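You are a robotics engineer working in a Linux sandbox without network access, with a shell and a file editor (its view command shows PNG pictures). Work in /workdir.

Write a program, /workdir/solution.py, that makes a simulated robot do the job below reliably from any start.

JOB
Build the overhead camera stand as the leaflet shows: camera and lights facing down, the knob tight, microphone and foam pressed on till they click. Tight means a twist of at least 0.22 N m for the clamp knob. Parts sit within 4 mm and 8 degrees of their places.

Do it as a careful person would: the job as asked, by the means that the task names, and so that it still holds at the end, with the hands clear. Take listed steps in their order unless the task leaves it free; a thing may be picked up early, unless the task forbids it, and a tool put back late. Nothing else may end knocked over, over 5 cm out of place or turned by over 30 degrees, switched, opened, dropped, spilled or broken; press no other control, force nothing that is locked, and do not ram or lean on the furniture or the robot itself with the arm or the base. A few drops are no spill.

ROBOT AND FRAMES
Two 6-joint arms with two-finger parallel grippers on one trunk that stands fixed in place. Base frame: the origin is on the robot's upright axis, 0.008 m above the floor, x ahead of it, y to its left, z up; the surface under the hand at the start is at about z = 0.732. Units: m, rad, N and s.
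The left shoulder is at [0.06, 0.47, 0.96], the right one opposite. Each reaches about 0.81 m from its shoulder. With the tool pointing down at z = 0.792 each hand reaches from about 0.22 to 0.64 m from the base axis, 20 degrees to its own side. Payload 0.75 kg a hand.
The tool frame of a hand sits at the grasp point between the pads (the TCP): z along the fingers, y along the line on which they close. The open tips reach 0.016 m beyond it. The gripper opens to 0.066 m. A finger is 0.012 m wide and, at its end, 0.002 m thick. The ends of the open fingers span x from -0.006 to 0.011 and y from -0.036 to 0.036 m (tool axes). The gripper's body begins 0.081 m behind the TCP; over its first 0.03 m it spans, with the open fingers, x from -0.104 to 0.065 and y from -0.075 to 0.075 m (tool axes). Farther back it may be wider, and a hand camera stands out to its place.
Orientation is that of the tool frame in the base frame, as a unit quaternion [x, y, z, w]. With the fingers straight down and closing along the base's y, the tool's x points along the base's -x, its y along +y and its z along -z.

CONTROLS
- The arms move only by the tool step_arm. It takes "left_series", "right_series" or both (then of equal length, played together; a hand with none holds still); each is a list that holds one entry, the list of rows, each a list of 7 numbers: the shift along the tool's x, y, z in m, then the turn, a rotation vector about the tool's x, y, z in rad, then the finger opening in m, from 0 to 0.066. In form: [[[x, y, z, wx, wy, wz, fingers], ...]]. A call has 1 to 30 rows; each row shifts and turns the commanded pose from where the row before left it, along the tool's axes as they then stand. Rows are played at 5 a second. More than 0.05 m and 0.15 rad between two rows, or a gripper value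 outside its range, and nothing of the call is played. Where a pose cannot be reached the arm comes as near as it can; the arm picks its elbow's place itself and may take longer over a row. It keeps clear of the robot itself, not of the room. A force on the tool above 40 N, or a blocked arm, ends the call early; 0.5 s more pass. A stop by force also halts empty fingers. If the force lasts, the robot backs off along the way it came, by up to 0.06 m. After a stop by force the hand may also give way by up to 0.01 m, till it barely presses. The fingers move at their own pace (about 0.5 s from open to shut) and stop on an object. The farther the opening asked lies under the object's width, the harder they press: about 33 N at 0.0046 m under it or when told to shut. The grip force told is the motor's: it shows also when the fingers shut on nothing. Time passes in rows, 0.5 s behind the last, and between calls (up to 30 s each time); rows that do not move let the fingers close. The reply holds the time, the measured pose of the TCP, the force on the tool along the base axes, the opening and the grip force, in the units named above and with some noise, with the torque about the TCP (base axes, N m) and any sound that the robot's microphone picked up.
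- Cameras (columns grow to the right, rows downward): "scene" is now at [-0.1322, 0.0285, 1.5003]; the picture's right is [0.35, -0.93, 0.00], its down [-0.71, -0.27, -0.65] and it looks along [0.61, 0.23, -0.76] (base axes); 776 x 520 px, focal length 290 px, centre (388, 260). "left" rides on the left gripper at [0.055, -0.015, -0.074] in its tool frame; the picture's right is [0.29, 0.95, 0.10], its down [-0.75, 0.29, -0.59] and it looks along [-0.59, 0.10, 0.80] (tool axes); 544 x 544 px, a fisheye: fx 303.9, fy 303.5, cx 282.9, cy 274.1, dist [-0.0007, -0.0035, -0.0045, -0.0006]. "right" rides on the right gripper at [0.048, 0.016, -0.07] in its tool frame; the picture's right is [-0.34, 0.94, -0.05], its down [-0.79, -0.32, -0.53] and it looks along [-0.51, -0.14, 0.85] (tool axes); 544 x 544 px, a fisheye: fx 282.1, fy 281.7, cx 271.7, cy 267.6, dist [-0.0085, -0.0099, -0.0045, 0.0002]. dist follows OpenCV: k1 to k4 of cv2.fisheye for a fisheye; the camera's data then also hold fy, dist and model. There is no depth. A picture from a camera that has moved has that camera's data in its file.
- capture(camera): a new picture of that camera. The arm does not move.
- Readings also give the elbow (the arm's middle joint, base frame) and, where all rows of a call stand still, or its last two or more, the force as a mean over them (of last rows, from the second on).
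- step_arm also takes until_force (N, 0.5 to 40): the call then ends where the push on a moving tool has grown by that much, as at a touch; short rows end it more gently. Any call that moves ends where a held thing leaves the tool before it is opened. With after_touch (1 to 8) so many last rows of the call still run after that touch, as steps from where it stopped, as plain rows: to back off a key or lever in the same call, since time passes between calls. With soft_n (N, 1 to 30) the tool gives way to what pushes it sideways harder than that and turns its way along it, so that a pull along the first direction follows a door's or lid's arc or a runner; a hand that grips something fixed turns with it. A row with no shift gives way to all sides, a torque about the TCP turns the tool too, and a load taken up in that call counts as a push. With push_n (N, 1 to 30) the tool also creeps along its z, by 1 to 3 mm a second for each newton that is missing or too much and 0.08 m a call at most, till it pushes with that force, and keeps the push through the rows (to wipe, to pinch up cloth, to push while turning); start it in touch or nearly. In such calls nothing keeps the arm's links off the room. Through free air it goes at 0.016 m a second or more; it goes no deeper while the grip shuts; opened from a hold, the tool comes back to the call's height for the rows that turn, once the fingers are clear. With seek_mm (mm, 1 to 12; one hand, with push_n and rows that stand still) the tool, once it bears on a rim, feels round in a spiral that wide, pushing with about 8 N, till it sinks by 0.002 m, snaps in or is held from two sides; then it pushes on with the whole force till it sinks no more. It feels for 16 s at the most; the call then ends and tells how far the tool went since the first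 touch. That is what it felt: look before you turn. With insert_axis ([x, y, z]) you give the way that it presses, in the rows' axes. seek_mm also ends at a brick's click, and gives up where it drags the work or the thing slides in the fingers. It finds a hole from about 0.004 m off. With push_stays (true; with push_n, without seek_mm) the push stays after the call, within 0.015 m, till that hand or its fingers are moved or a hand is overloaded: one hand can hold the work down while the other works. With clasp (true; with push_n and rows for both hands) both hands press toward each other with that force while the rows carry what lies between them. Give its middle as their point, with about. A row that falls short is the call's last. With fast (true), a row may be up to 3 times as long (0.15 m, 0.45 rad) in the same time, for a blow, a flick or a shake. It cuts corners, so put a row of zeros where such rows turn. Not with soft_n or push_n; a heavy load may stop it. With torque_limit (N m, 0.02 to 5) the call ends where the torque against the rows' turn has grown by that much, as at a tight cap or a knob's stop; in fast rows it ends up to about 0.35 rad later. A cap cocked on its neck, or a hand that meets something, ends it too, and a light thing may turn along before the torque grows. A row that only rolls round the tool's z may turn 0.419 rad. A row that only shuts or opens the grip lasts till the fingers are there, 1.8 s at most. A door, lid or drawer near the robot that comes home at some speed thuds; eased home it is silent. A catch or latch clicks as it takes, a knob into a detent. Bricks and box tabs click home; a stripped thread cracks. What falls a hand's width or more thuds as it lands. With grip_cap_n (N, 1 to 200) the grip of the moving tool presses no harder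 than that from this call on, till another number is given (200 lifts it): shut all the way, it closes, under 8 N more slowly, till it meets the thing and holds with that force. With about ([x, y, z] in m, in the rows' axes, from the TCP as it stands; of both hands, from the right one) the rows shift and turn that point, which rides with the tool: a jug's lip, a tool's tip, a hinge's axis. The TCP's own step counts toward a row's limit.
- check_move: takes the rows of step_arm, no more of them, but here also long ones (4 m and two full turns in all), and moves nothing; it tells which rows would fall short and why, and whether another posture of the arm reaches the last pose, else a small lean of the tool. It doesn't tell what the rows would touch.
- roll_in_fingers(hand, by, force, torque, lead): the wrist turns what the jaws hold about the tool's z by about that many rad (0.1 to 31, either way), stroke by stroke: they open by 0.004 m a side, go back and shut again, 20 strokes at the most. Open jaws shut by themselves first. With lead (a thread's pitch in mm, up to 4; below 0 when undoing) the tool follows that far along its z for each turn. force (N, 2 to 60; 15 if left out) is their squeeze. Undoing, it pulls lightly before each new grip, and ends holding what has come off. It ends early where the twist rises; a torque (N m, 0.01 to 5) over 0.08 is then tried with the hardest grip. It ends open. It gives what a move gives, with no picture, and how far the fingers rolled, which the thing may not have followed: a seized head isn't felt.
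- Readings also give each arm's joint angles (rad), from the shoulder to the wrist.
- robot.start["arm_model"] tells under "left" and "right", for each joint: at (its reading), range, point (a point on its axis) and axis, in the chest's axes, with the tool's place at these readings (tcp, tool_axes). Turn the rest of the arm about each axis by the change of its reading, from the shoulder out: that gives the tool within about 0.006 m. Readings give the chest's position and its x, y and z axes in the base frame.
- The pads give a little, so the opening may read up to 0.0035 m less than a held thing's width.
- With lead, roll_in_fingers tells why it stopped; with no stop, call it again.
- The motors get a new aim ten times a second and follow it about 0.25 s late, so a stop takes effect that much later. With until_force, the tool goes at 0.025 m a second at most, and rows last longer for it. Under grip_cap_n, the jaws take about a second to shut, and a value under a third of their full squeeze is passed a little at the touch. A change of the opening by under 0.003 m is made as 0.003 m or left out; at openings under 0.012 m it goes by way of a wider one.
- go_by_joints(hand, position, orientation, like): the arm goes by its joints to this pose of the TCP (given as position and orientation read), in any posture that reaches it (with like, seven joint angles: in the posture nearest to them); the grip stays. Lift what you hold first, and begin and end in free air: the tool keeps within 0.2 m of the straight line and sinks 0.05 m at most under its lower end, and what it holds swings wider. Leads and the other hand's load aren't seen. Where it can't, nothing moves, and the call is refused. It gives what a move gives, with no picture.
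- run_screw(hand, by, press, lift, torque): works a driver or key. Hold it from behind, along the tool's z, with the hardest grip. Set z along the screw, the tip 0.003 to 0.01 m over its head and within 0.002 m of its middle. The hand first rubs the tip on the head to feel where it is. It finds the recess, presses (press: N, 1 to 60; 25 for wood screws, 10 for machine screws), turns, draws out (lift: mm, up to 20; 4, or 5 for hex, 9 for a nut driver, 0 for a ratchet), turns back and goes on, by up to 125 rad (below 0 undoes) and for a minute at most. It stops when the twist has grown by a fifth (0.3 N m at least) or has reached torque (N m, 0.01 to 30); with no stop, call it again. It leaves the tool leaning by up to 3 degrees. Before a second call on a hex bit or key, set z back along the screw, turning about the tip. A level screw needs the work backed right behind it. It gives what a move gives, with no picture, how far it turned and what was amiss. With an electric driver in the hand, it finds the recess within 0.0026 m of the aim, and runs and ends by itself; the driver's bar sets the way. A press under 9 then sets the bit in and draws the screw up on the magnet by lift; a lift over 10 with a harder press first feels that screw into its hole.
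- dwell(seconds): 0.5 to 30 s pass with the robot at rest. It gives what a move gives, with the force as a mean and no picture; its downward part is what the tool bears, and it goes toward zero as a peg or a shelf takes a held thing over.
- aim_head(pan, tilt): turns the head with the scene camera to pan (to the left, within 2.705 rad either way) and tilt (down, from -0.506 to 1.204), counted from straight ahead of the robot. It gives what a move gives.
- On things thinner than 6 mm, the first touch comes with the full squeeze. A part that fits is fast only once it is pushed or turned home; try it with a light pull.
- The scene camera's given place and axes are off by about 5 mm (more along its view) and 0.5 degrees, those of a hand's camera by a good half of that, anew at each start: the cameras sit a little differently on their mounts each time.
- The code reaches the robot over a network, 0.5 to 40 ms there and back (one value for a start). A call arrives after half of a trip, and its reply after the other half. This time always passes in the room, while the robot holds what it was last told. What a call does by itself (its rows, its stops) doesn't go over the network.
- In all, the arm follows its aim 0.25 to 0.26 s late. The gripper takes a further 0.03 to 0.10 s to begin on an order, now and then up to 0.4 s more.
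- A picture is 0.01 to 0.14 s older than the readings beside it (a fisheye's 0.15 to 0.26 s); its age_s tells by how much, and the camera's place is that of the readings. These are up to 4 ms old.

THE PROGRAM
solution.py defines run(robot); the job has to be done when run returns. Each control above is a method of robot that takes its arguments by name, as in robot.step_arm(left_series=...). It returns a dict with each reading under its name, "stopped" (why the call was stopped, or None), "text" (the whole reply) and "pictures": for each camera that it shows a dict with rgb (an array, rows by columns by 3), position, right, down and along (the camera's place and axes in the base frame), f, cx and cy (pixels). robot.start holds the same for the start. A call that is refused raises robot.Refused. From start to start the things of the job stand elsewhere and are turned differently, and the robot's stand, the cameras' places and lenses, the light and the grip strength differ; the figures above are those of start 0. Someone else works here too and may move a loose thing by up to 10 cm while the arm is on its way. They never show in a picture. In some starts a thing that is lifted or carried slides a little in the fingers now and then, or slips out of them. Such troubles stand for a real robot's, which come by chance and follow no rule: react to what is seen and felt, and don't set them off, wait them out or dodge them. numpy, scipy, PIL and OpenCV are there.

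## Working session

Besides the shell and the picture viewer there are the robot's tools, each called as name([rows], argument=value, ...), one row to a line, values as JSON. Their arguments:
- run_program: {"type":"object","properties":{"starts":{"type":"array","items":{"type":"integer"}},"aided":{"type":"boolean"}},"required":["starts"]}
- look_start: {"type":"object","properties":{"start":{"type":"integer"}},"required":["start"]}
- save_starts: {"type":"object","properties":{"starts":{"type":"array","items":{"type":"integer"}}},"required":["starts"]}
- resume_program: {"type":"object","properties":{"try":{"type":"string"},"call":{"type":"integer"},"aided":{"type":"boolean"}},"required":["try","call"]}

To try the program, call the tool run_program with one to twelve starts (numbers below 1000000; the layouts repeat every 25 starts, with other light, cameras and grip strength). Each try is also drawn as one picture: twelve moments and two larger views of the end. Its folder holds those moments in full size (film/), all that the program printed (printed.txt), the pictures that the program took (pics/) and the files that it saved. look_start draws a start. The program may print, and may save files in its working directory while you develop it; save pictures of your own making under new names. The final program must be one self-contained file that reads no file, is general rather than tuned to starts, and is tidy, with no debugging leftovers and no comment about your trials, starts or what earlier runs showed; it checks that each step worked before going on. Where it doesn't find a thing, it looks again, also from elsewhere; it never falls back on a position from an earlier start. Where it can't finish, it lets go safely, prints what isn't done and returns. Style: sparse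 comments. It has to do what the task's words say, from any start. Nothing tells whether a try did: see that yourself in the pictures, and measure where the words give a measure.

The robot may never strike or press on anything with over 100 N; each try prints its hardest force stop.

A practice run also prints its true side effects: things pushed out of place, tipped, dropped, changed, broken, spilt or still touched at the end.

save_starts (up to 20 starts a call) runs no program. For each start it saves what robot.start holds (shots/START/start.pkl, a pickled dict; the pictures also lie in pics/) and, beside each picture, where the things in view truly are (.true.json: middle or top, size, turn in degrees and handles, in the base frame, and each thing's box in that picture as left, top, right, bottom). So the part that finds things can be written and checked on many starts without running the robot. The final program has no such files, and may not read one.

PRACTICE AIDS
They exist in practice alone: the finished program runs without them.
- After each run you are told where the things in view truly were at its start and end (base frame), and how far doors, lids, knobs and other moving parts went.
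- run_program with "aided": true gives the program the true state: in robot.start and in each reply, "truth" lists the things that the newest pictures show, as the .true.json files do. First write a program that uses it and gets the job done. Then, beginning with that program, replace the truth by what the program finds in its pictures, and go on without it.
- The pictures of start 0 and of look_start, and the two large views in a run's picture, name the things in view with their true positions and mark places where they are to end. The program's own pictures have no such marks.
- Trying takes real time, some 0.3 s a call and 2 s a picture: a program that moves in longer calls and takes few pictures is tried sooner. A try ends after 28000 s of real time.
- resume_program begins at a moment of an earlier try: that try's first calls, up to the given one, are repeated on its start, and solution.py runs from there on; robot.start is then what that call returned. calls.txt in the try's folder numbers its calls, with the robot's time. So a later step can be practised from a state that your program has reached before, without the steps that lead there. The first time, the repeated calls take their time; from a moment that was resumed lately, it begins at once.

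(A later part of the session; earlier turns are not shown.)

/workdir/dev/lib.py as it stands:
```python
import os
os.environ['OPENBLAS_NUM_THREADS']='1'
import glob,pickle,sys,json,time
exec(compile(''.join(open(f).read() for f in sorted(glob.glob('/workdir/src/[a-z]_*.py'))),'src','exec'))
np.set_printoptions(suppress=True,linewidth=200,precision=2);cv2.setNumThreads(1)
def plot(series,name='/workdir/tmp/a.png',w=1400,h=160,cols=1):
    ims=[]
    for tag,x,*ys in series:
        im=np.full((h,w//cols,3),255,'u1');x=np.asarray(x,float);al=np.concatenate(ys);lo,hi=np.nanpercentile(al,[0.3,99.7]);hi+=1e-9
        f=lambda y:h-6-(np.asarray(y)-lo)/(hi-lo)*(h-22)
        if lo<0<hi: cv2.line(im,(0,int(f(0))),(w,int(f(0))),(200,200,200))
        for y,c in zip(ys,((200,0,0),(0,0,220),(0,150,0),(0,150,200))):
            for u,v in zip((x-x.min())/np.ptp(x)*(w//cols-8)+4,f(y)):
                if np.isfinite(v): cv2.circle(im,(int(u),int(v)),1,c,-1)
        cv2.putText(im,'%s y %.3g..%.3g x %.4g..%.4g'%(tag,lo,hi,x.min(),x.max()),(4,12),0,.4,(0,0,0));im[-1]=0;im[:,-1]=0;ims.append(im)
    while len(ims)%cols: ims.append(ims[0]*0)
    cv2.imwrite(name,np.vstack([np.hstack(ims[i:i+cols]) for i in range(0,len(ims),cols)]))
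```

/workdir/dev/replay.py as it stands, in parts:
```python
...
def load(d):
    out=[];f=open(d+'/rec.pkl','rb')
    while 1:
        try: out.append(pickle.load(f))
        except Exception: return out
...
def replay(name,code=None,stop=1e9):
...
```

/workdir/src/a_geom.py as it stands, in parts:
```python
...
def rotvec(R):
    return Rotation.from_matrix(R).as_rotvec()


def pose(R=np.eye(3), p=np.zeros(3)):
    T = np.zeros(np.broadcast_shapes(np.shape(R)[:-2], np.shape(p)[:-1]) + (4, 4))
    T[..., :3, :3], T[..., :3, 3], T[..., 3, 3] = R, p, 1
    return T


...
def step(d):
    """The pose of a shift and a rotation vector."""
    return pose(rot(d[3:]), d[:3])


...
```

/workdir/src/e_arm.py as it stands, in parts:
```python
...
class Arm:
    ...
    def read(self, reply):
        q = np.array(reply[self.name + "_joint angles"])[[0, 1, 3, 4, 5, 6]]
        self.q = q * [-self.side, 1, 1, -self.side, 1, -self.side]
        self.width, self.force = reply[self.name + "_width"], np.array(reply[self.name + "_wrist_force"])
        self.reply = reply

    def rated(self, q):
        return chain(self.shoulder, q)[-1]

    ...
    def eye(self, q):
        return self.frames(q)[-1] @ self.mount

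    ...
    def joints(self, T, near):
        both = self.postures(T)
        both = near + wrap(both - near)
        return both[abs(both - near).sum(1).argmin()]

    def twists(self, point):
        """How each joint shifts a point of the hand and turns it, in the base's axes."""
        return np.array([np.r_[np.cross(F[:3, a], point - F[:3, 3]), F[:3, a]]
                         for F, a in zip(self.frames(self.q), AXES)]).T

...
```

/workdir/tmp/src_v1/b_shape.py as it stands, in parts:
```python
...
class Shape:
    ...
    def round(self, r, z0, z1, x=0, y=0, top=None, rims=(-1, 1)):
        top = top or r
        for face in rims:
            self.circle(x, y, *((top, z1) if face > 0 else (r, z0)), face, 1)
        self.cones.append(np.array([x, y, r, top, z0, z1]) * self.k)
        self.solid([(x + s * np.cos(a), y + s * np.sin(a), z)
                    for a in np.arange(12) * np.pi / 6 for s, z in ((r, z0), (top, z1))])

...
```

```bash
cd /workdir && cat dev/e3.py dev/e5.py dev/e6.py dev/e7.py; ls runs
```

```text
NAMES={'stand base':'base','post':'post','lamp yoke':'yoke','spacer block':'spacer','boom':'boom','washer':'washer','counterweight':'weight','camera':'camera','puck light':'puck','spare battery':'battery','clamp knob':'knob','microphone':'microphone','foam windshield':'foam'}
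class Lab:
    def __init__(s,robot):
        s.robot=robot;s.arms=s.L,s.R=[Arm(robot,'left',1),Arm(robot,'right',-1)]
        s.t={n:Thing(n,KIT[n.rstrip('2')]) for n in list(KIT)+['puck2']}
        s.w=World(robot,s.arms,list(s.t.values()))
        for a in s.arms: a.resync();a.travel([a.home])
        robot.aim_head(pan=0,tilt=.9)
        seen=set()
        for t in robot.capture(camera='scene')['truth']:
            n=NAMES.get(t['name'])
            if not n: continue
            if n in seen: n+='2'
            seen.add(n);th=s.t[n];R=rot(Z*t['yaw']*DEG);th.tilt=t['tilt']
            if n=='camera': R=R@rot(-Y*13*DEG)
            if t['tilt']>45: R=rot(X*np.pi/2)
            if n=='base': s.w.table_height=t['foot_top_z'][0]-.008
            s.w.put(th,pose(R,t['centre']-R@th.shape.middle),doubt_of(.004,.03))
    def see(s,v,*things,least=.4):
        out=[]
        for th in things:
            m=s.w.match(v,th);out.append(m)
            if m.count<6: log('  see',v.arm.name,th.name,'hidden');continue
            M=s.w.expect(v,th)[0]
            n=_save(v,[v.edges(th.shape,m.M)[1]],'%s %s %.2f'%(v.arm.name,th.name,m.score))
            log('  see',n,v.arm.name,th.name,'sc %.2f n %d sur %.0f'%(m.score,m.count,m.surprise),gap(M,m.M)*1000)
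            if m.score>least and m.surprise<60: s.w.absorb(v,th,m)
        return out
    def go(s,a,q,**k): a.travel(Space(s.w,a).route(q),**k)
    def look(s,a,p,d,**k):
        s.go(a,next(Space(s.w,a).lookouts(p,d,**k)));a.set_fingers(a.opening);return s.w.capture(a)
    def calibrate(s):
        b=s.t['base']
        for a in s.arms:
            m=s.w.sight_fingers(s.w.capture(a));log('fingers',m.score,gap(a.rated_mount,a.mount)*1000)
            o=heading(b.middle-a.shoulder[:3,3])
            for d,e,az in((.26,55,0),(.2,70,.7),(.2,35,.5),(.22,35,-.6),(.22,70,-.8),(.32,70,0)):
                s.see(s.look(a,b.middle,d,elevation=e*DEG,bearing=o+az),b)
            log(a.name,a.offsets*1000,s.w.scale);s.go(a,a.home)
    def truth(s,*names):
        for t in s.robot.capture(camera='scene')['truth']:
            if NAMES.get(t['name']) in names: log('  TRUTH',t['name'],t['centre'],t['yaw'],t['tilt'],t['foot_top_z'],'est',s.t[NAMES[t['name']]].middle.round(4).tolist())
    def state(s,a,tag,T=None):
        r=a.reply
        log(' ',tag,'t',r['time_s'],'z %.1f'%(a.pose[2,3]*1000),'' if T is None else a.error(T,np.zeros(3))*1000,'F',a.force,'w',a.width,r[a.name+'_grip_force'],[l for l in r['text'].split('\n') if not l.startswith(('time_s','left_','right_','chest','head')) and 'joints allow' not in l] or '')
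    def orient(s,th):
        a=s.L if th.middle[1]>0 else s.R
        v=s.look(a,th.middle,.2,elevation=70*DEG)
        if th.tilt>45:
            s.w.expect(v,th);c=th.middle
            ms=[v.slide(th.shape,inv(v.pose)@pose(R,c-R@th.shape.middle),16) for R in[rot(Z*x)@rot(X*np.pi/2) for x in np.arange(0,6.28,.04 if th.name=='post' else .2)]]
            s.w.put(th,v.pose@max(ms,key=lambda m:m.score).M,doubt_of(.003,.04))
        s.see(v,th);return a
    def pick(s,th,st,force=200):
        a,g=st.arm,st.grasp;G=th.twins[st.twin]@g.T
        for o in s.arms:
            if o is not a and abs(o.q-o.home).max()>.1: s.go(o,o.home)
        log('pick',th.name,a.name,'q',st.q,'lean %.0f'%(angle((th.pose@G)[:3,2],-Z)/DEG),'cost %.1f'%st.cost)
        a.opening=WIDEST
        s.go(a,a.joints(th.pose@G@pose(p=-.05*Z),st.q));a.set_fingers(WIDEST);s.w.loosen(th,doubt_of(.002,.02));s.see(s.w.capture(a),th)
        a.opening=min(WIDEST,g.width+OPEN_BY)
        for back in(.03,.018):
            T=th.pose@G@pose(p=-back*Z);a.glide(T);s.state(a,'pre',T)
        s.see(s.w.capture(a),th)
        T=th.pose@G;a.glide(T);s.state(a,'at',T);ok=a.settle(T,.012*Z,.7*MM,1*MM,.015,4);s.state(a,'settled %s'%ok,T)
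        a.set_fingers(0,force);s.state(a,'closed %.1f'%(g.width*1000),T)
        s.w.put(th,th.pose,doubt_of(1.5*MM,.03),a)
        T=moved(a.pose,.025*Z);a.glide(T,free=th.name!='base');s.state(a,'lifted',T);s.see(s.w.capture(a),th);log('  in hand vs plan',gap(inv(G),th.local)*1000)
        return a
    def seat(s,th):
        n,p=th.kind.seat;par=s.t[n];T=par.pose@pose(p=np.array(p)*[-1 if th.name=='puck2' else 1,1,1]*s.w.scale*MM)
        return par,T
    def release(s,a,th,par,by=.010):
        a.follow(np.array([a.q,a.q]));T=th.pose if par is None else s.seat(th)[1];a.set_fingers(a.width+by);s.state(a,'opened');s.w.put(th,T,doubt_of(1.5*MM,.02),par)
        a.glide(a.pose@pose(p=-.03*Z));a.set_fingers(WIDEST)
    def mount(s,name,extra=0,keep=False):
        th=s.t[name];log('=====',name);s.orient(th);rise=th.kind.rise*s.w.scale*MM;par,T=s.seat(th);base=s.t['base']
        drop={'washer':.004}.get(name,0)
        z=base.pose[2,3]
        stops=[Place(th,pose(p=[*p,z])@S@pose(p=-th.shape.middle*[1,1,0])) for p in s.spots for S in spins({0:1,1:12}.get(th.kind.sides,5))]
        stops=[p for p in stops if Space(s.w,s.L,[th],True).clearance(apply(p.T,th.shape.edges[:,:3])+.012*Z,0)>.012]
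        while 1:
            plan=Planner(s.w,th,[Place(th,T,rise,drop)],stops).solve();log('plan',[(p.arm.name,p.T[:3,3],round(p.cost,1)) for p in plan]);a=s.pick(th,plan[0])
            if len(plan)==2: break
            st=Planner(s.w,th,[plan[1].place]).solve()[0];P=st.T@inv(th.local);s.go(a,a.joints(moved(P,.03*Z),st.q));a.glide(moved(P,.01*Z));a.glide(P);s.release(a,th,None);s.see(s.w.capture(a),th)
        st=Planner(s.w,th,[Place(th,T,rise,drop)]).solve()[0];th.local=th.local@inv(th.twins[st.twin]);s.w.put(th,th.pose,doubt_of(1*MM,.02),a)
        aim=lambda h:moved(s.seat(th)[1],h*par.pose[:3,2])@inv(th.local)
        log('seat q',st.q,'lean %.0f'%(angle(aim(0)[:3,2],-Z)/DEG),'cost %.1f'%st.cost)
        o=s.R if a is s.L else s.L
        stand=[t for t in s.t.values() if t.rides_on(base)]
        s.go(a,a.joints(aim(rise+HOVER),st.q));a.glide(aim(rise+.014));s.see(s.w.capture(a),th,*stand)
        s.see(s.look(o,s.seat(th)[1][:3,3]+rise*Z,.13,elevation=25*DEG),*stand,th)
        a.glide(aim(rise+.007));a.glide(aim(rise+.003));s.state(a,'near',aim(rise+.003));s.see(s.w.capture(a),th,*stand);s.see(s.w.capture(o),*stand,th)
        t0=a.reply['time_s'];ok=a.settle(aim(rise+.002),th.local[:3,3],.35*MM,1.5*MM,.01);s.state(a,'settled %s %.1fs'%(ok,a.reply['time_s']-t0),aim(rise+.002))
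        hs=[rise-.003,rise-.006]+list(np.arange(rise-.012,0,-.012))+[0,-.003]+[-.003-.003*(k+1) for k in range(extra)]
        for h in sorted(set(hs),reverse=True):
            if h<drop-.0031-extra*.005: break
            lag=a.error(aim(h),th.local[:3,3])
            a.glide(aim(h),.03,free=False);s.state(a,'h %.0f'%(h*1000),aim(h))
            if h>0 and a.error(aim(h),np.zeros(3))[2]<-.005: log('BLOCKED');break
        for t in(base,par,th): s.w.loosen(t,doubt_of(1*MM,.01))
        s.see(s.w.capture(o),*stand,th);s.truth('base',name)
        if keep: s.go(o,o.home);return a
        s.release(a,th,par);s.see(s.w.capture(o),*stand,th);s.see(s.w.capture(a),*stand,th);log('RESULT',name,gap(s.seat(th)[1],th.pose)*1000);s.truth('base',name)
        s.go(o,o.home);return a
def ktruth(s):
    t=[t for t in s.robot.capture(camera='scene')['truth'] if t['name']=='clamp knob']
    return {k:v for k,v in t[0].items() if k not in('name','size')} if t else None
def run(robot):
    robot=Recorder(Resume(robot,'013_start12',330));s=Lab(robot);s.calibrate();c=s.t['post'].middle
    s.spots=[c[:2]+[0,d] for d in(-.1,0)]+[s.t['boom'].middle[:2],s.t['base'].middle[:2]+[-.05,-.16]]
    for n in('post','yoke','spacer','boom','washer'): s.mount(n)
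    a=s.mount('knob',keep=True);k=s.t['knob'];post=s.t['post'];log('LIVE')
    a.follow(np.array([a.q,a.q]));T=k.pose@turn(2,30*DEG);a.set_fingers(.045);s.w.put(k,T,doubt_of(1.5*MM,[.02,.02,.1]),post)
    s.see(s.w.capture(a),k)
    def grip():
        G=[k.pose@S@moved(DOWN,(.0095+.016)*Z) for S in spins(6)]
        qs=[a.postures(g)[0] for g in G];i=np.argmin([q[5] if q[5]>-2.9 else 9 for q in qs]);return G[i],qs[i]
    for stroke in range(8):
        G,q=grip();a.glide(moved(a.pose,.004*Z));a.travel([a.joints(moved(G,.006*Z),q)]);a.glide(moved(G,.004*Z));s.w.loosen(k,doubt_of(1.5*MM,[.01,.01,.1]));s.see(s.w.capture(a),k,s.t['boom'])
        G=min((k.pose@S@moved(DOWN,(.0095+.016)*Z) for S in spins(6)),key=lambda g:norm(gap(g,G)[3:]))
        a.glide(G);a.settle(G,.012*Z,.7*MM,1*MM,.015,4);a.set_fingers(0);s.state(a,'closed',G);s.w.put(k,k.pose,doubt_of(1*MM,.02),a);log(a.q,ktruth(s));stop=False
        while a.q[5]<2.6:
            G=G@turn(2,.4);a.glide(moved(G,-.002*Z),.06,free=False);s.state(a,'turn',G);tq=a.reply[a.name+'_ft_torque'];log('      q5 %.3f lag %.3f'%(a.q[5],a.command[5]-a.q[5]),'T',tq,ktruth(s))
            if abs(tq[2])>.33: stop=True;break
        a.follow(np.array([a.q,a.q]));T=k.pose;a.set_fingers(.045);s.w.put(k,T,doubt_of(1.5*MM,[.02,.02,.1]),post);s.see(s.w.capture(a),k)
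        if stop: break
    a.glide(moved(a.pose,.05*Z))
def ktruth(s):
    t=[t for t in s.robot.capture(camera='scene')['truth'] if t['name']=='clamp knob']
    return {k:v for k,v in t[0].items() if k not in('name','size')} if t else None
def run(robot):
    robot=Recorder(Resume(robot,['013_start12','014_start12'],651));s=Lab(robot);s.calibrate();c=s.t['post'].middle
    s.spots=[c[:2]+[0,d] for d in(-.1,0)]+[s.t['boom'].middle[:2],s.t['base'].middle[:2]+[-.05,-.16]]
    for n in('post','yoke','spacer','boom','washer'): s.mount(n)
    a=s.mount('knob',keep=True);k=s.t['knob'];post=s.t['post'];log('LIVE')
    a.follow(np.array([a.q,a.q]));T=k.pose@turn(2,30*DEG);a.set_fingers(.045);s.w.put(k,T,doubt_of(1.5*MM,[.02,.02,.1]),post)
    s.see(s.w.capture(a),k)
    def grip():
        G=[k.pose@S@moved(DOWN,(.0095+.016)*Z) for S in spins(6)]
        qs=[a.postures(g)[0] for g in G];i=np.argmin([q[5] if q[5]>-2.9 else 9 for q in qs]);return G[i],qs[i]
    for stroke in range(8):
        G,q=grip();a.glide(moved(a.pose,.004*Z));a.travel([a.joints(moved(G,.006*Z),q)]);a.glide(moved(G,.004*Z));s.w.loosen(k,doubt_of(1.5*MM,[.01,.01,.1]));s.see(s.w.capture(a),k,s.t['boom'])
        G=min((k.pose@S@moved(DOWN,(.0095+.016)*Z) for S in spins(6)),key=lambda g:norm(gap(g,G)[3:]))
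        a.glide(G);a.settle(G,.012*Z,.7*MM,1*MM,.015,4);a.set_fingers(0);s.state(a,'closed',G);s.w.put(k,k.pose,doubt_of(1*MM,.02),a);log(a.q,ktruth(s));stop=False
        while a.q[5]<2.6:
            G=G@turn(2,.4);a.glide(moved(G,-.002*Z),.06,free=False);s.state(a,'turn',G);tq=a.reply[a.name+'_ft_torque'];log('      q5 %.3f lag %.3f'%(a.q[5],a.command[5]-a.q[5]),'T',tq,ktruth(s))
            if abs(tq[2])>.33: stop=True;break
        a.follow(np.array([a.q,a.q]));T=k.pose;a.set_fingers(.045);s.w.put(k,T,doubt_of(1.5*MM,[.02,.02,.1]),post);s.see(s.w.capture(a),k)
        if stop: break
    a.glide(moved(a.pose,.05*Z))
    log('LIVE2');n=0
    for stroke in range(8):
        out=heading(k.middle-a.shoulder[:3,3]);c=k.pose[:3,3]
        at=lambda az,up=0:pose(p=c+(.0135+up)*Z)@turn(2,out+az)@turn(1,-30*DEG)@DOWN@pose(p=np.array([-3.5,0,-12])*MM)
        if stroke==0: s.go(a,a.postures(at(.8,.03))[0]);a.glide(at(.8,.01))
        else:
            for az in(-.4,0,.4,.8): a.glide(at(az,.006),.1)
        s.w.loosen(k,doubt_of(1.5*MM,[.01,.01,.1]));s.see(s.w.capture(a),k);c=k.pose[:3,3];a.glide(at(.8));a.settle(at(.8),.012*Z,.7*MM,1*MM,.015,4);a.set_fingers(0);s.w.put(k,k.pose,doubt_of(1*MM,.02),a);log(ktruth(s))
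        for az in np.arange(.7,-.81,-.1):
            a.glide(at(az),.06,free=False);tq=a.reply[a.name+'_ft_torque'];s.state(a,'turn %.1f T %s'%(az,tq),at(az))
            if abs(tq[2])>.2 or n:
                n+=1
                if n%2: log(ktruth(s))
        a.follow(np.array([a.q,a.q]));T=k.pose;a.set_fingers(.045);s.w.put(k,T,doubt_of(1.5*MM,[.02,.02,.1]),post);log(ktruth(s))
        if n>12: break
    a.glide(a.pose@pose(p=-.04*Z))
    for name in('battery','puck','puck2','camera','weight','microphone','foam'):
      try:
        for o in s.arms: s.go(o,o.home)
        th=s.t[name];t=min((t for t in robot.capture(camera='scene')['truth'] if NAMES.get(t['name'])==name.rstrip('2')),key=lambda t:norm(t['centre']-th.middle),default=None)
        if t: s.w.put(th,moved(th.pose,t['centre']-th.middle),doubt_of(.005,.03))
        s.mount(name,extra=5*(name in('microphone','foam')))
      except Trouble as e:
        log('TROUBLE',e)
        for o in s.arms:
            if o.held: s.release(o,o.held,None)
def run(robot):
    robot=Recorder(robot);s=Lab(robot);b=s.t['base'];V=[];cap=s.w.capture
    def capture(a):
        v=cap(a);v.tag=s.tag;v.width=a.width;V.append(v);return v
    s.w.capture=capture;z=s.w.table_height+.01
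    for a in s.arms:
        s.tag='home';s.w.sight_fingers(s.w.capture(a));o=heading(b.middle-a.shoulder[:3,3]);s.tag='cal'
        for d,e,az in((.28,55,0),(.2,40,.6),(.22,70,-.8)): s.see(s.look(a,b.middle,d,elevation=e*DEG,bearing=o+az),b)
        s.tag='survey'
        for x,y in((.58,.1),(.55,.38),(.35,.4),(.35,.22)): s.see(s.look(a,np.array([x,b.middle[1]+a.side*y,z]),.26,elevation=70*DEG),b)
        for th in s.t.values():
            if th is not b and (th.middle[1]>0)==(a.side>0): s.tag=th.name;s.look(a,th.middle,.14+.7*th.shape.radius,elevation=55*DEG)
        s.go(a,a.home)
    sc=robot.capture(camera='scene')
    pickle.dump(dict(scale=s.w.scale,base=b.pose,truth=sc['truth'],scene=sc['pictures']['scene'],P=s.w.P,arms={a.name:dict(offsets=a.offsets,root=a.root,mount=a.mount) for a in s.arms},
        views=[dict(tag=v.tag,arm=v.arm.name,q=v.q,width=v.width,picture=dict(rgb=v.rgb,dist=v.lens,f=v.focal[0],fy=v.focal[1],cx=v.centre[0],cy=v.centre[1],position=v.rated[:3,3],right=v.rated[:3,0],down=v.rated[:3,1],along=v.rated[:3,2])) for v in V]),open('views.pkl','wb'))
    robot.aim_head(pan=2.5,tilt=-.4)
    for a in s.arms: a.travel([a.home+[0,-.3,-.4,0,-1.2,0]])
002_start1
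004_start0
005_start0
006_start0
006_start13
006_start8
007_start11
007_start13
007_start4
008_start4
009_start12
010_start0
010_start12
011_start12
012_start12
012_start4
013_start12
013_start4
014_start12
015_start12
016_start1
016_start10
016_start11
016_start14
016_start22
016_start23
016_start24
016_start30
016_start34
016_start7
replay
```

View /workdir/start0/pics/000_scene.png

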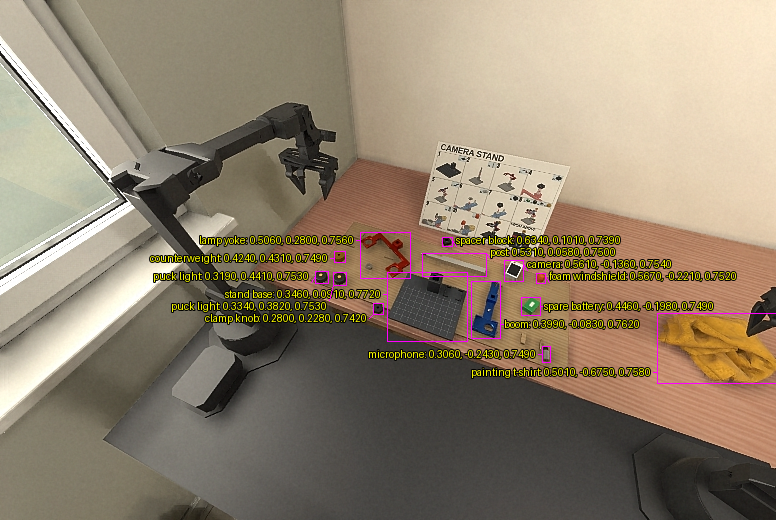

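```bash
cd /workdir && ls runs/015_start12 runs/015_start12/film; cat runs/015_start12/printed.txt | tail -30; python3 -c "
import json
for t in json.load(open('start0/pics/000_scene.true.json')) if 0 else []: print(t)
"; ls start0 start0/pics; ls shots | head -30
```

```text
runs/015_start12:
calls.txt
dbg
film
film.png
log.txt
pics
printed.txt
rec.pkl
solution.py

runs/015_start12/film:
00_398s.png
01_497s.png
02_687s.png
03_819s.png
04_838s.png
05_863s.png
06_874s.png
07_954s.png
08_1067s.png
09_1160s.png
10_1296s.png
11_1305s.png
start0:
pics

start0/pics:
000_left.json
000_left.png
000_right.json
000_right.png
000_scene.json
000_scene.png
0
1
10
11
12
13
14
15
16
17
18
19
2
20
21
22
23
24
3
4
5
6
7
8
9
```

```bash
cd /workdir && cat > dev/an20.py <<'EOF'
exec(open('/workdir/dev/lib.py').read())
sys.path.insert(0,'/workdir/dev');import replay
rec=replay.load('/workdir/runs/015_start12');D={'left':[],'right':[]};cmd={}
class R: start=rec[0][2]
arms={n:Arm(R,n,k) for n,k in(('left',1),('right',-1))}
for i,(name,k,r) in enumerate(rec):
    if isinstance(r,str) or name in('start','capture','aim_head'): continue
    n=k.get('hand') or('left' if 'left_series' in k else 'right');a=arms[n]
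    if name=='go_by_joints': cmd[n]=pose(Rotation.from_quat(k['orientation']).as_matrix(),k['position'])
    elif name=='step_arm':
        for row in k[n+'_series'][0]: cmd[n]=cmd[n]@step(np.array(row[:6]))
    a.read(r);c=a.joints(cmd[n],a.q);W=np.r_[a.force,r[n+'_ft_torque']];tau=a.twists(a.pose[:3,3]).T@W
    D[n].append(np.r_[i,a.q,c-a.q,tau,W])
S=[]
for n in D:
    d=np.array(D[n]);dd=np.diff(d,axis=0);ok=(abs(dd[:,1:7]).max(1)<.06)&(dd[:,0]<4);dd=dd[ok]
    for j in range(6):
        x,y=dd[:,7+j],-dd[:,13+j];K=(x@y)/(x@x);print(n,j,'K %.1f'%K,'res %.2f'%np.std(y-K*x),'sd x %.1f'%(x.std()*1e3));S.append(('%s %d'%(n,j),x*1e3,y))
plot(S,cols=3,h=220)
EOF
python3 dev/an20.py; grep -n "turn\|{" runs/015_start12/log.txt | tail -32 | cut -c1-260
```

```text
left 0 K 25.0 res 0.40 sd x 3.6
left 1 K 23.6 res 0.99 sd x 10.1
left 2 K 90.9 res 0.96 sd x 7.0
left 3 K 14.1 res 0.18 sd x 3.6
left 4 K 4.4 res 0.75 sd x 4.5
left 5 K 6.5 res 0.05 sd x 4.8
right 0 K 6.7 res 0.63 sd x 3.9
right 1 K 64.1 res 1.17 sd x 14.8
right 2 K 55.0 res 0.94 sd x 7.9
right 3 K 23.9 res 0.18 sd x 3.9
right 4 K -6.0 res 0.77 sd x 4.7
right 5 K 2.1 res 0.04 sd x 4.9
636:{'centre': [0.44, 0.108, 0.97], 'yaw': -72.0, 'tilt': 0, 'foot_top_z': [0.961, 0.98]}
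637:  turn -0.6 T [0.07, -0.1, 0.05] t 837.1 z 980.4 [  0.69  -5.2    6.51 -24.83 -12.42 -18.63] F [-4.   2.7 -0.3] w 0.0309 32.9 
638:  turn -0.7 T [0.04, -0.1, 0.13] t 838.4 z 981.1 [ -0.88  -7.58   5.84 -28.68  -9.77 -24.26] F [-3.4  1.5  0.1] w 0.03 32.9 
639:{'centre': [0.44, 0.107, 0.97], 'yaw': -72.0, 'tilt': 0, 'foot_top_z': [0.961, 0.98]}
640:  turn -0.8 T [0.03, -0.09, 0.24] t 839.8 z 980.9 [ -1.04  -8.27   5.97 -29.42 -12.75 -32.65] F [-4.1  2.3 -0.4] w 0.0294 32.8 
641:{'centre': [0.438, 0.108, 0.97], 'yaw': -71.0, 'tilt': 0, 'foot_top_z': [0.961, 0.98]}
643:{'centre': [0.438, 0.108, 0.97], 'yaw': -70.0, 'tilt': 1, 'foot_top_z': [0.961, 0.98]}
644:  turn 0.7 T [0.26, 0.11, 0.28] t 854.9 z 987.3 [-0.71 -0.21  0.17  2.61  2.06 -8.77] F [ 4.4 -5.9 -0.4] w 0.0297 32.8 
645:{'centre': [0.439, 0.108, 0.97], 'yaw': -72.0, 'tilt': 0, 'foot_top_z': [0.961, 0.98]}
646:  turn 0.6 T [0.36, 0.04, 0.54] t 856.2 z 988.4 [ -1.77  -0.31  -0.96  10.44   5.19 -13.97] F [ 6.  -7.   0.1] w 0.0294 33.0 
647:  turn 0.5 T [0.15, -0.06, 0.59] t 857.6 z 987.5 [ -1.37   0.14  -0.02   9.63   1.8  -16.29] F [ 5.5 -6.3  0.2] w 0.0294 32.6 
648:{'centre': [0.439, 0.108, 0.97], 'yaw': -80.0, 'tilt': 0, 'foot_top_z': [0.961, 0.98]}
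649:  turn 0.4 T [0.15, -0.08, 0.71] t 859.0 z 988.0 [ -1.8    0.3   -0.6   11.55  -2.69 -22.06] F [ 4.9 -6.   0.4] w 0.0294 33.0 
650:  turn 0.3 T [0.14, 0.0, 0.75] t 860.3 z 987.5 [ -1.35   0.03  -0.08  13.77  -1.73 -23.61] F [ 6.  -6.2  0.1] w 0.0295 32.7 
651:{'centre': [0.439, 0.108, 0.97], 'yaw': -90.0, 'tilt': 0, 'foot_top_z': [0.961, 0.98]}
652:  turn 0.2 T [-0.12, 0.03, 0.77] t 861.6 z 987.8 [ -1.3    0.23  -0.33  16.01  -3.94 -34.96] F [ 3.4 -6.6  0.7] w 0.0296 33.3 
653:  turn 0.1 T [0.04, -0.05, 0.88] t 863.0 z 988.7 [ -1.55   0.31  -1.27  15.17  -7.08 -37.47] F [ 5.  -7.4  0.7] w 0.0298 32.7 
654:{'centre': [0.44, 0.108, 0.97], 'yaw': -98.0, 'tilt': 0, 'foot_top_z': [0.961, 0.98]}
655:  turn 0.0 T [-0.02, 0.08, 0.65] t 864.4 z 987.6 [ -0.1   -0.63  -0.12  11.02  -5.96 -32.78] F [ 4.3 -5.3  0.1] w 0.0308 33.1 
656:  turn -0.1 T [0.02, -0.03, 0.55] t 865.7 z 987.3 [  0.41  -1.71   0.15  -0.11  -8.37 -27.83] F [-4.   1.8  0.5] w 0.0314 33.1 
657:{'centre': [0.44, 0.108, 0.97], 'yaw': -99.0, 'tilt': 0, 'foot_top_z': [0.961, 0.98]}
658:  turn -0.2 T [0.01, -0.02, 0.48] t 867.0 z 988.3 [ -0.49  -1.67  -0.88  -2.92  -6.79 -23.81] F [-3.5  1.6  0. ] w 0.0316 32.5 
659:  turn -0.3 T [0.02, -0.07, 0.36] t 868.4 z 987.3 [ -0.17  -1.59   0.15  -7.97  -7.15 -24.33] F [-5.2  3.6  0.6] w 0.0316 33.1 
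660:{'centre': [0.44, 0.108, 0.97], 'yaw': -99.0, 'tilt': 0, 'foot_top_z': [0.961, 0.98]}
661:  turn -0.4 T [0.06, -0.12, 0.22] t 869.8 z 987.8 [ -0.34  -1.66  -0.33  -9.92  -4.4  -20.11] F [-3.6  0.9 -1.1] w 0.0311 33.0 
662:  turn -0.5 T [0.08, -0.1, 0.1] t 871.1 z 988.1 [ -0.79  -2.35  -0.67 -17.25  -1.84 -17.21] F [-4.1  1.6  0.2] w 0.0299 33.3 
663:{'centre': [0.44, 0.107, 0.97], 'yaw': -99.0, 'tilt': 0, 'foot_top_z': [0.961, 0.98]}
664:  turn -0.6 T [0.11, -0.11, 0.37] t 872.5 z 988.2 [ -1.74  -3.18  -0.74 -13.54  -4.63 -30.28] F [-5.3  2.5  1.7] w 0.0294 33.5 
665:  turn -0.7 T [0.13, -0.14, 0.68] t 873.8 z 987.3 [ -1.14  -2.82   0.14 -15.55 -10.81 -37.91] F [-6.4  3.5  1.1] w 0.0294 32.9 
666:{'centre': [0.44, 0.107, 0.97], 'yaw': -100.0, 'tilt': 0, 'foot_top_z': [0.961, 0.98]}
667:  turn -0.8 T [0.06, -0.18, 0.66] t 875.2 z 987.6 [ -1.46  -3.58  -0.15 -19.83 -13.12 -35.7 ] F [-6.6  4.1  1.7] w 0.03 33.2 
668:{'centre': [0.438, 0.108, 0.97], 'yaw': -99.0, 'tilt': 0, 'foot_top_z': [0.961, 0.98]}
```

View /workdir/tmp/a.png

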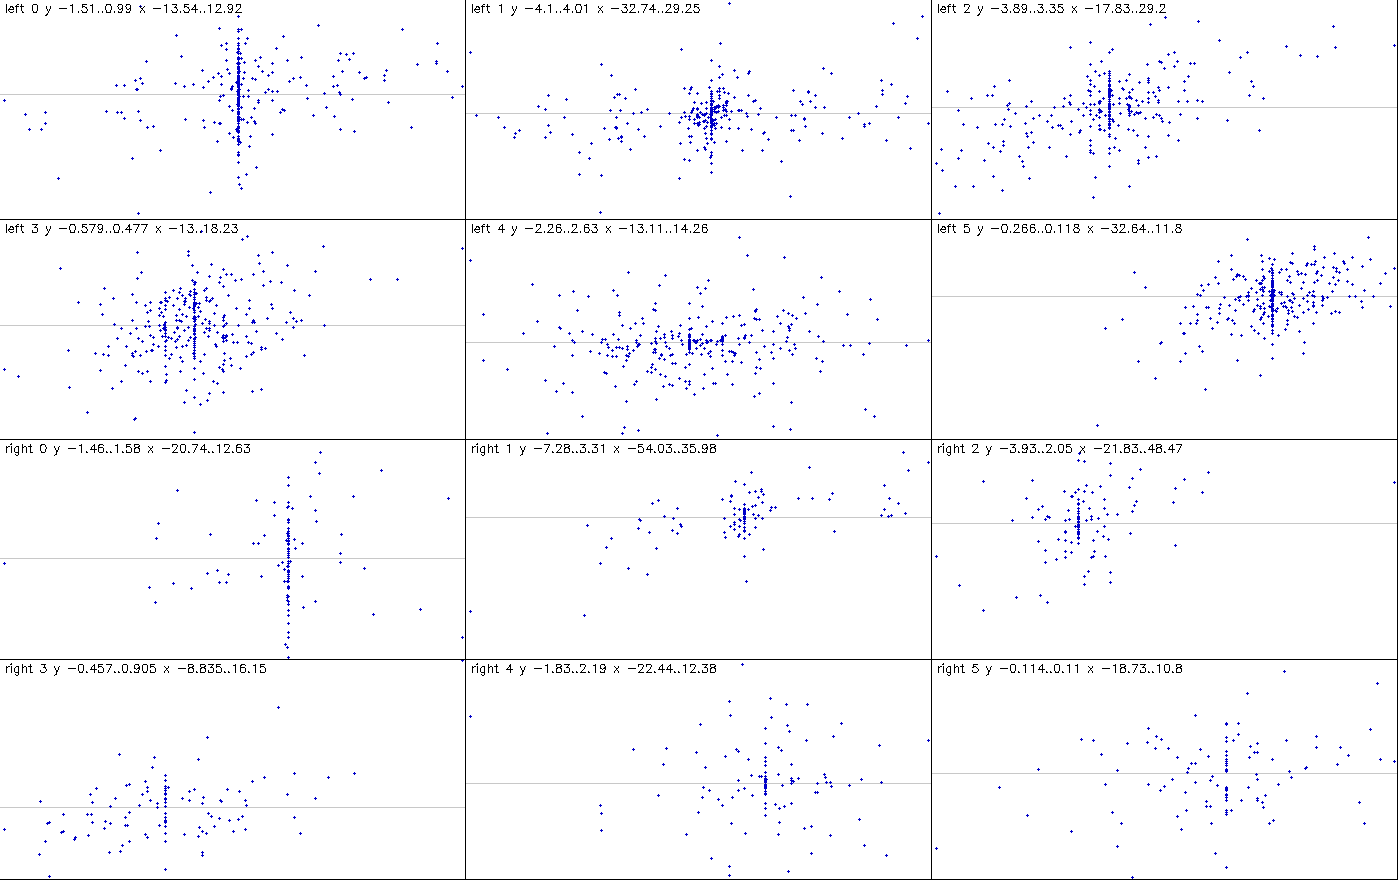

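```bash
cd /workdir && cat > dev/an21.py <<'EOF'
exec(open('/workdir/dev/lib.py').read())
sys.path.insert(0,'/workdir/dev');import replay
rec=replay.load('/workdir/runs/015_start12')
class R: start=rec[0][2]
a=Arm(R,'left',1);S=[];out={};res=[]
for H in(0,1,2):
  D=[]
  for i,(name,k,r) in enumerate(rec):
    if isinstance(r,str) or name in('start','capture','aim_head'): continue
    n=k.get('hand') or('left' if 'left_series' in k else 'right')
    if n!='left': continue
    if name=='go_by_joints': cmd=pose(Rotation.from_quat(k['orientation']).as_matrix(),k['position'])
    elif name=='step_arm':
        M=np.eye(4)
        for row in k[n+'_series'][0]: M=M@step(np.array(row[:6]))
        Rm=a.rated(a.q)[:3,:3]
        if H==0: cmd=cmd@M
        if H==1: cmd=pose(Rm@M[:3,:3]@Rm.T@cmd[:3,:3],cmd[:3,3]+Rm@M[:3,3])
        if H==2: cmd=pose(cmd[:3,:3]@M[:3,:3],cmd[:3,3]+Rm@M[:3,3])
    a.read(r);D.append(np.r_[i,a.q-a.joints(cmd,a.q)])
    if H==0: res.append(np.r_[r['left_position']-a.rated(a.q)[:3,3],rotvec(Rotation.from_quat(r['left_orientation']).as_matrix()@a.rated(a.q)[:3,:3].T),a.q])
  out[H]=np.array(D);print(H,out[H][:,1:].mean(0)*1e3,out[H][:,1:].std(0)*1e3)
plot([('q%d'%j,out[0][:,0],out[0][:,j+1]*1e3,out[1][:,j+1]*1e3) for j in range(6)],h=140)
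res=np.array(res);print(res[:,:6].mean(0)*1e3,res[:,:6].std(0)*1e3)
print([abs(np.exp(2j*np.pi*res[:,6+j]/(2*np.pi/4096)).mean()).round(2) for j in range(6)])
EOF
python3 dev/an21.py
```

```text
0 [  1.94  26.78 -12.66   0.72  15.95   0.14] [ 5.56 17.94 21.75  6.72 14.93 11.06]
1 [  32.64  -65.39  254.88  -50.04 -166.22   36.97] [103.13 193.92 316.67 251.1  313.86 185.11]
2 [  17.37  -84.31  319.58   -3.45 -196.96   14.86] [ 23.14 120.75 229.32  16.75 120.22  52.49]
[ 0.02  0.    0.08 -0.04 -0.01  0.76] [0.3  0.3  0.34 1.24 1.32 1.23]
[np.float64(0.06), np.float64(0.06), np.float64(0.07), np.float64(0.12), np.float64(0.05), np.float64(0.1)]
```

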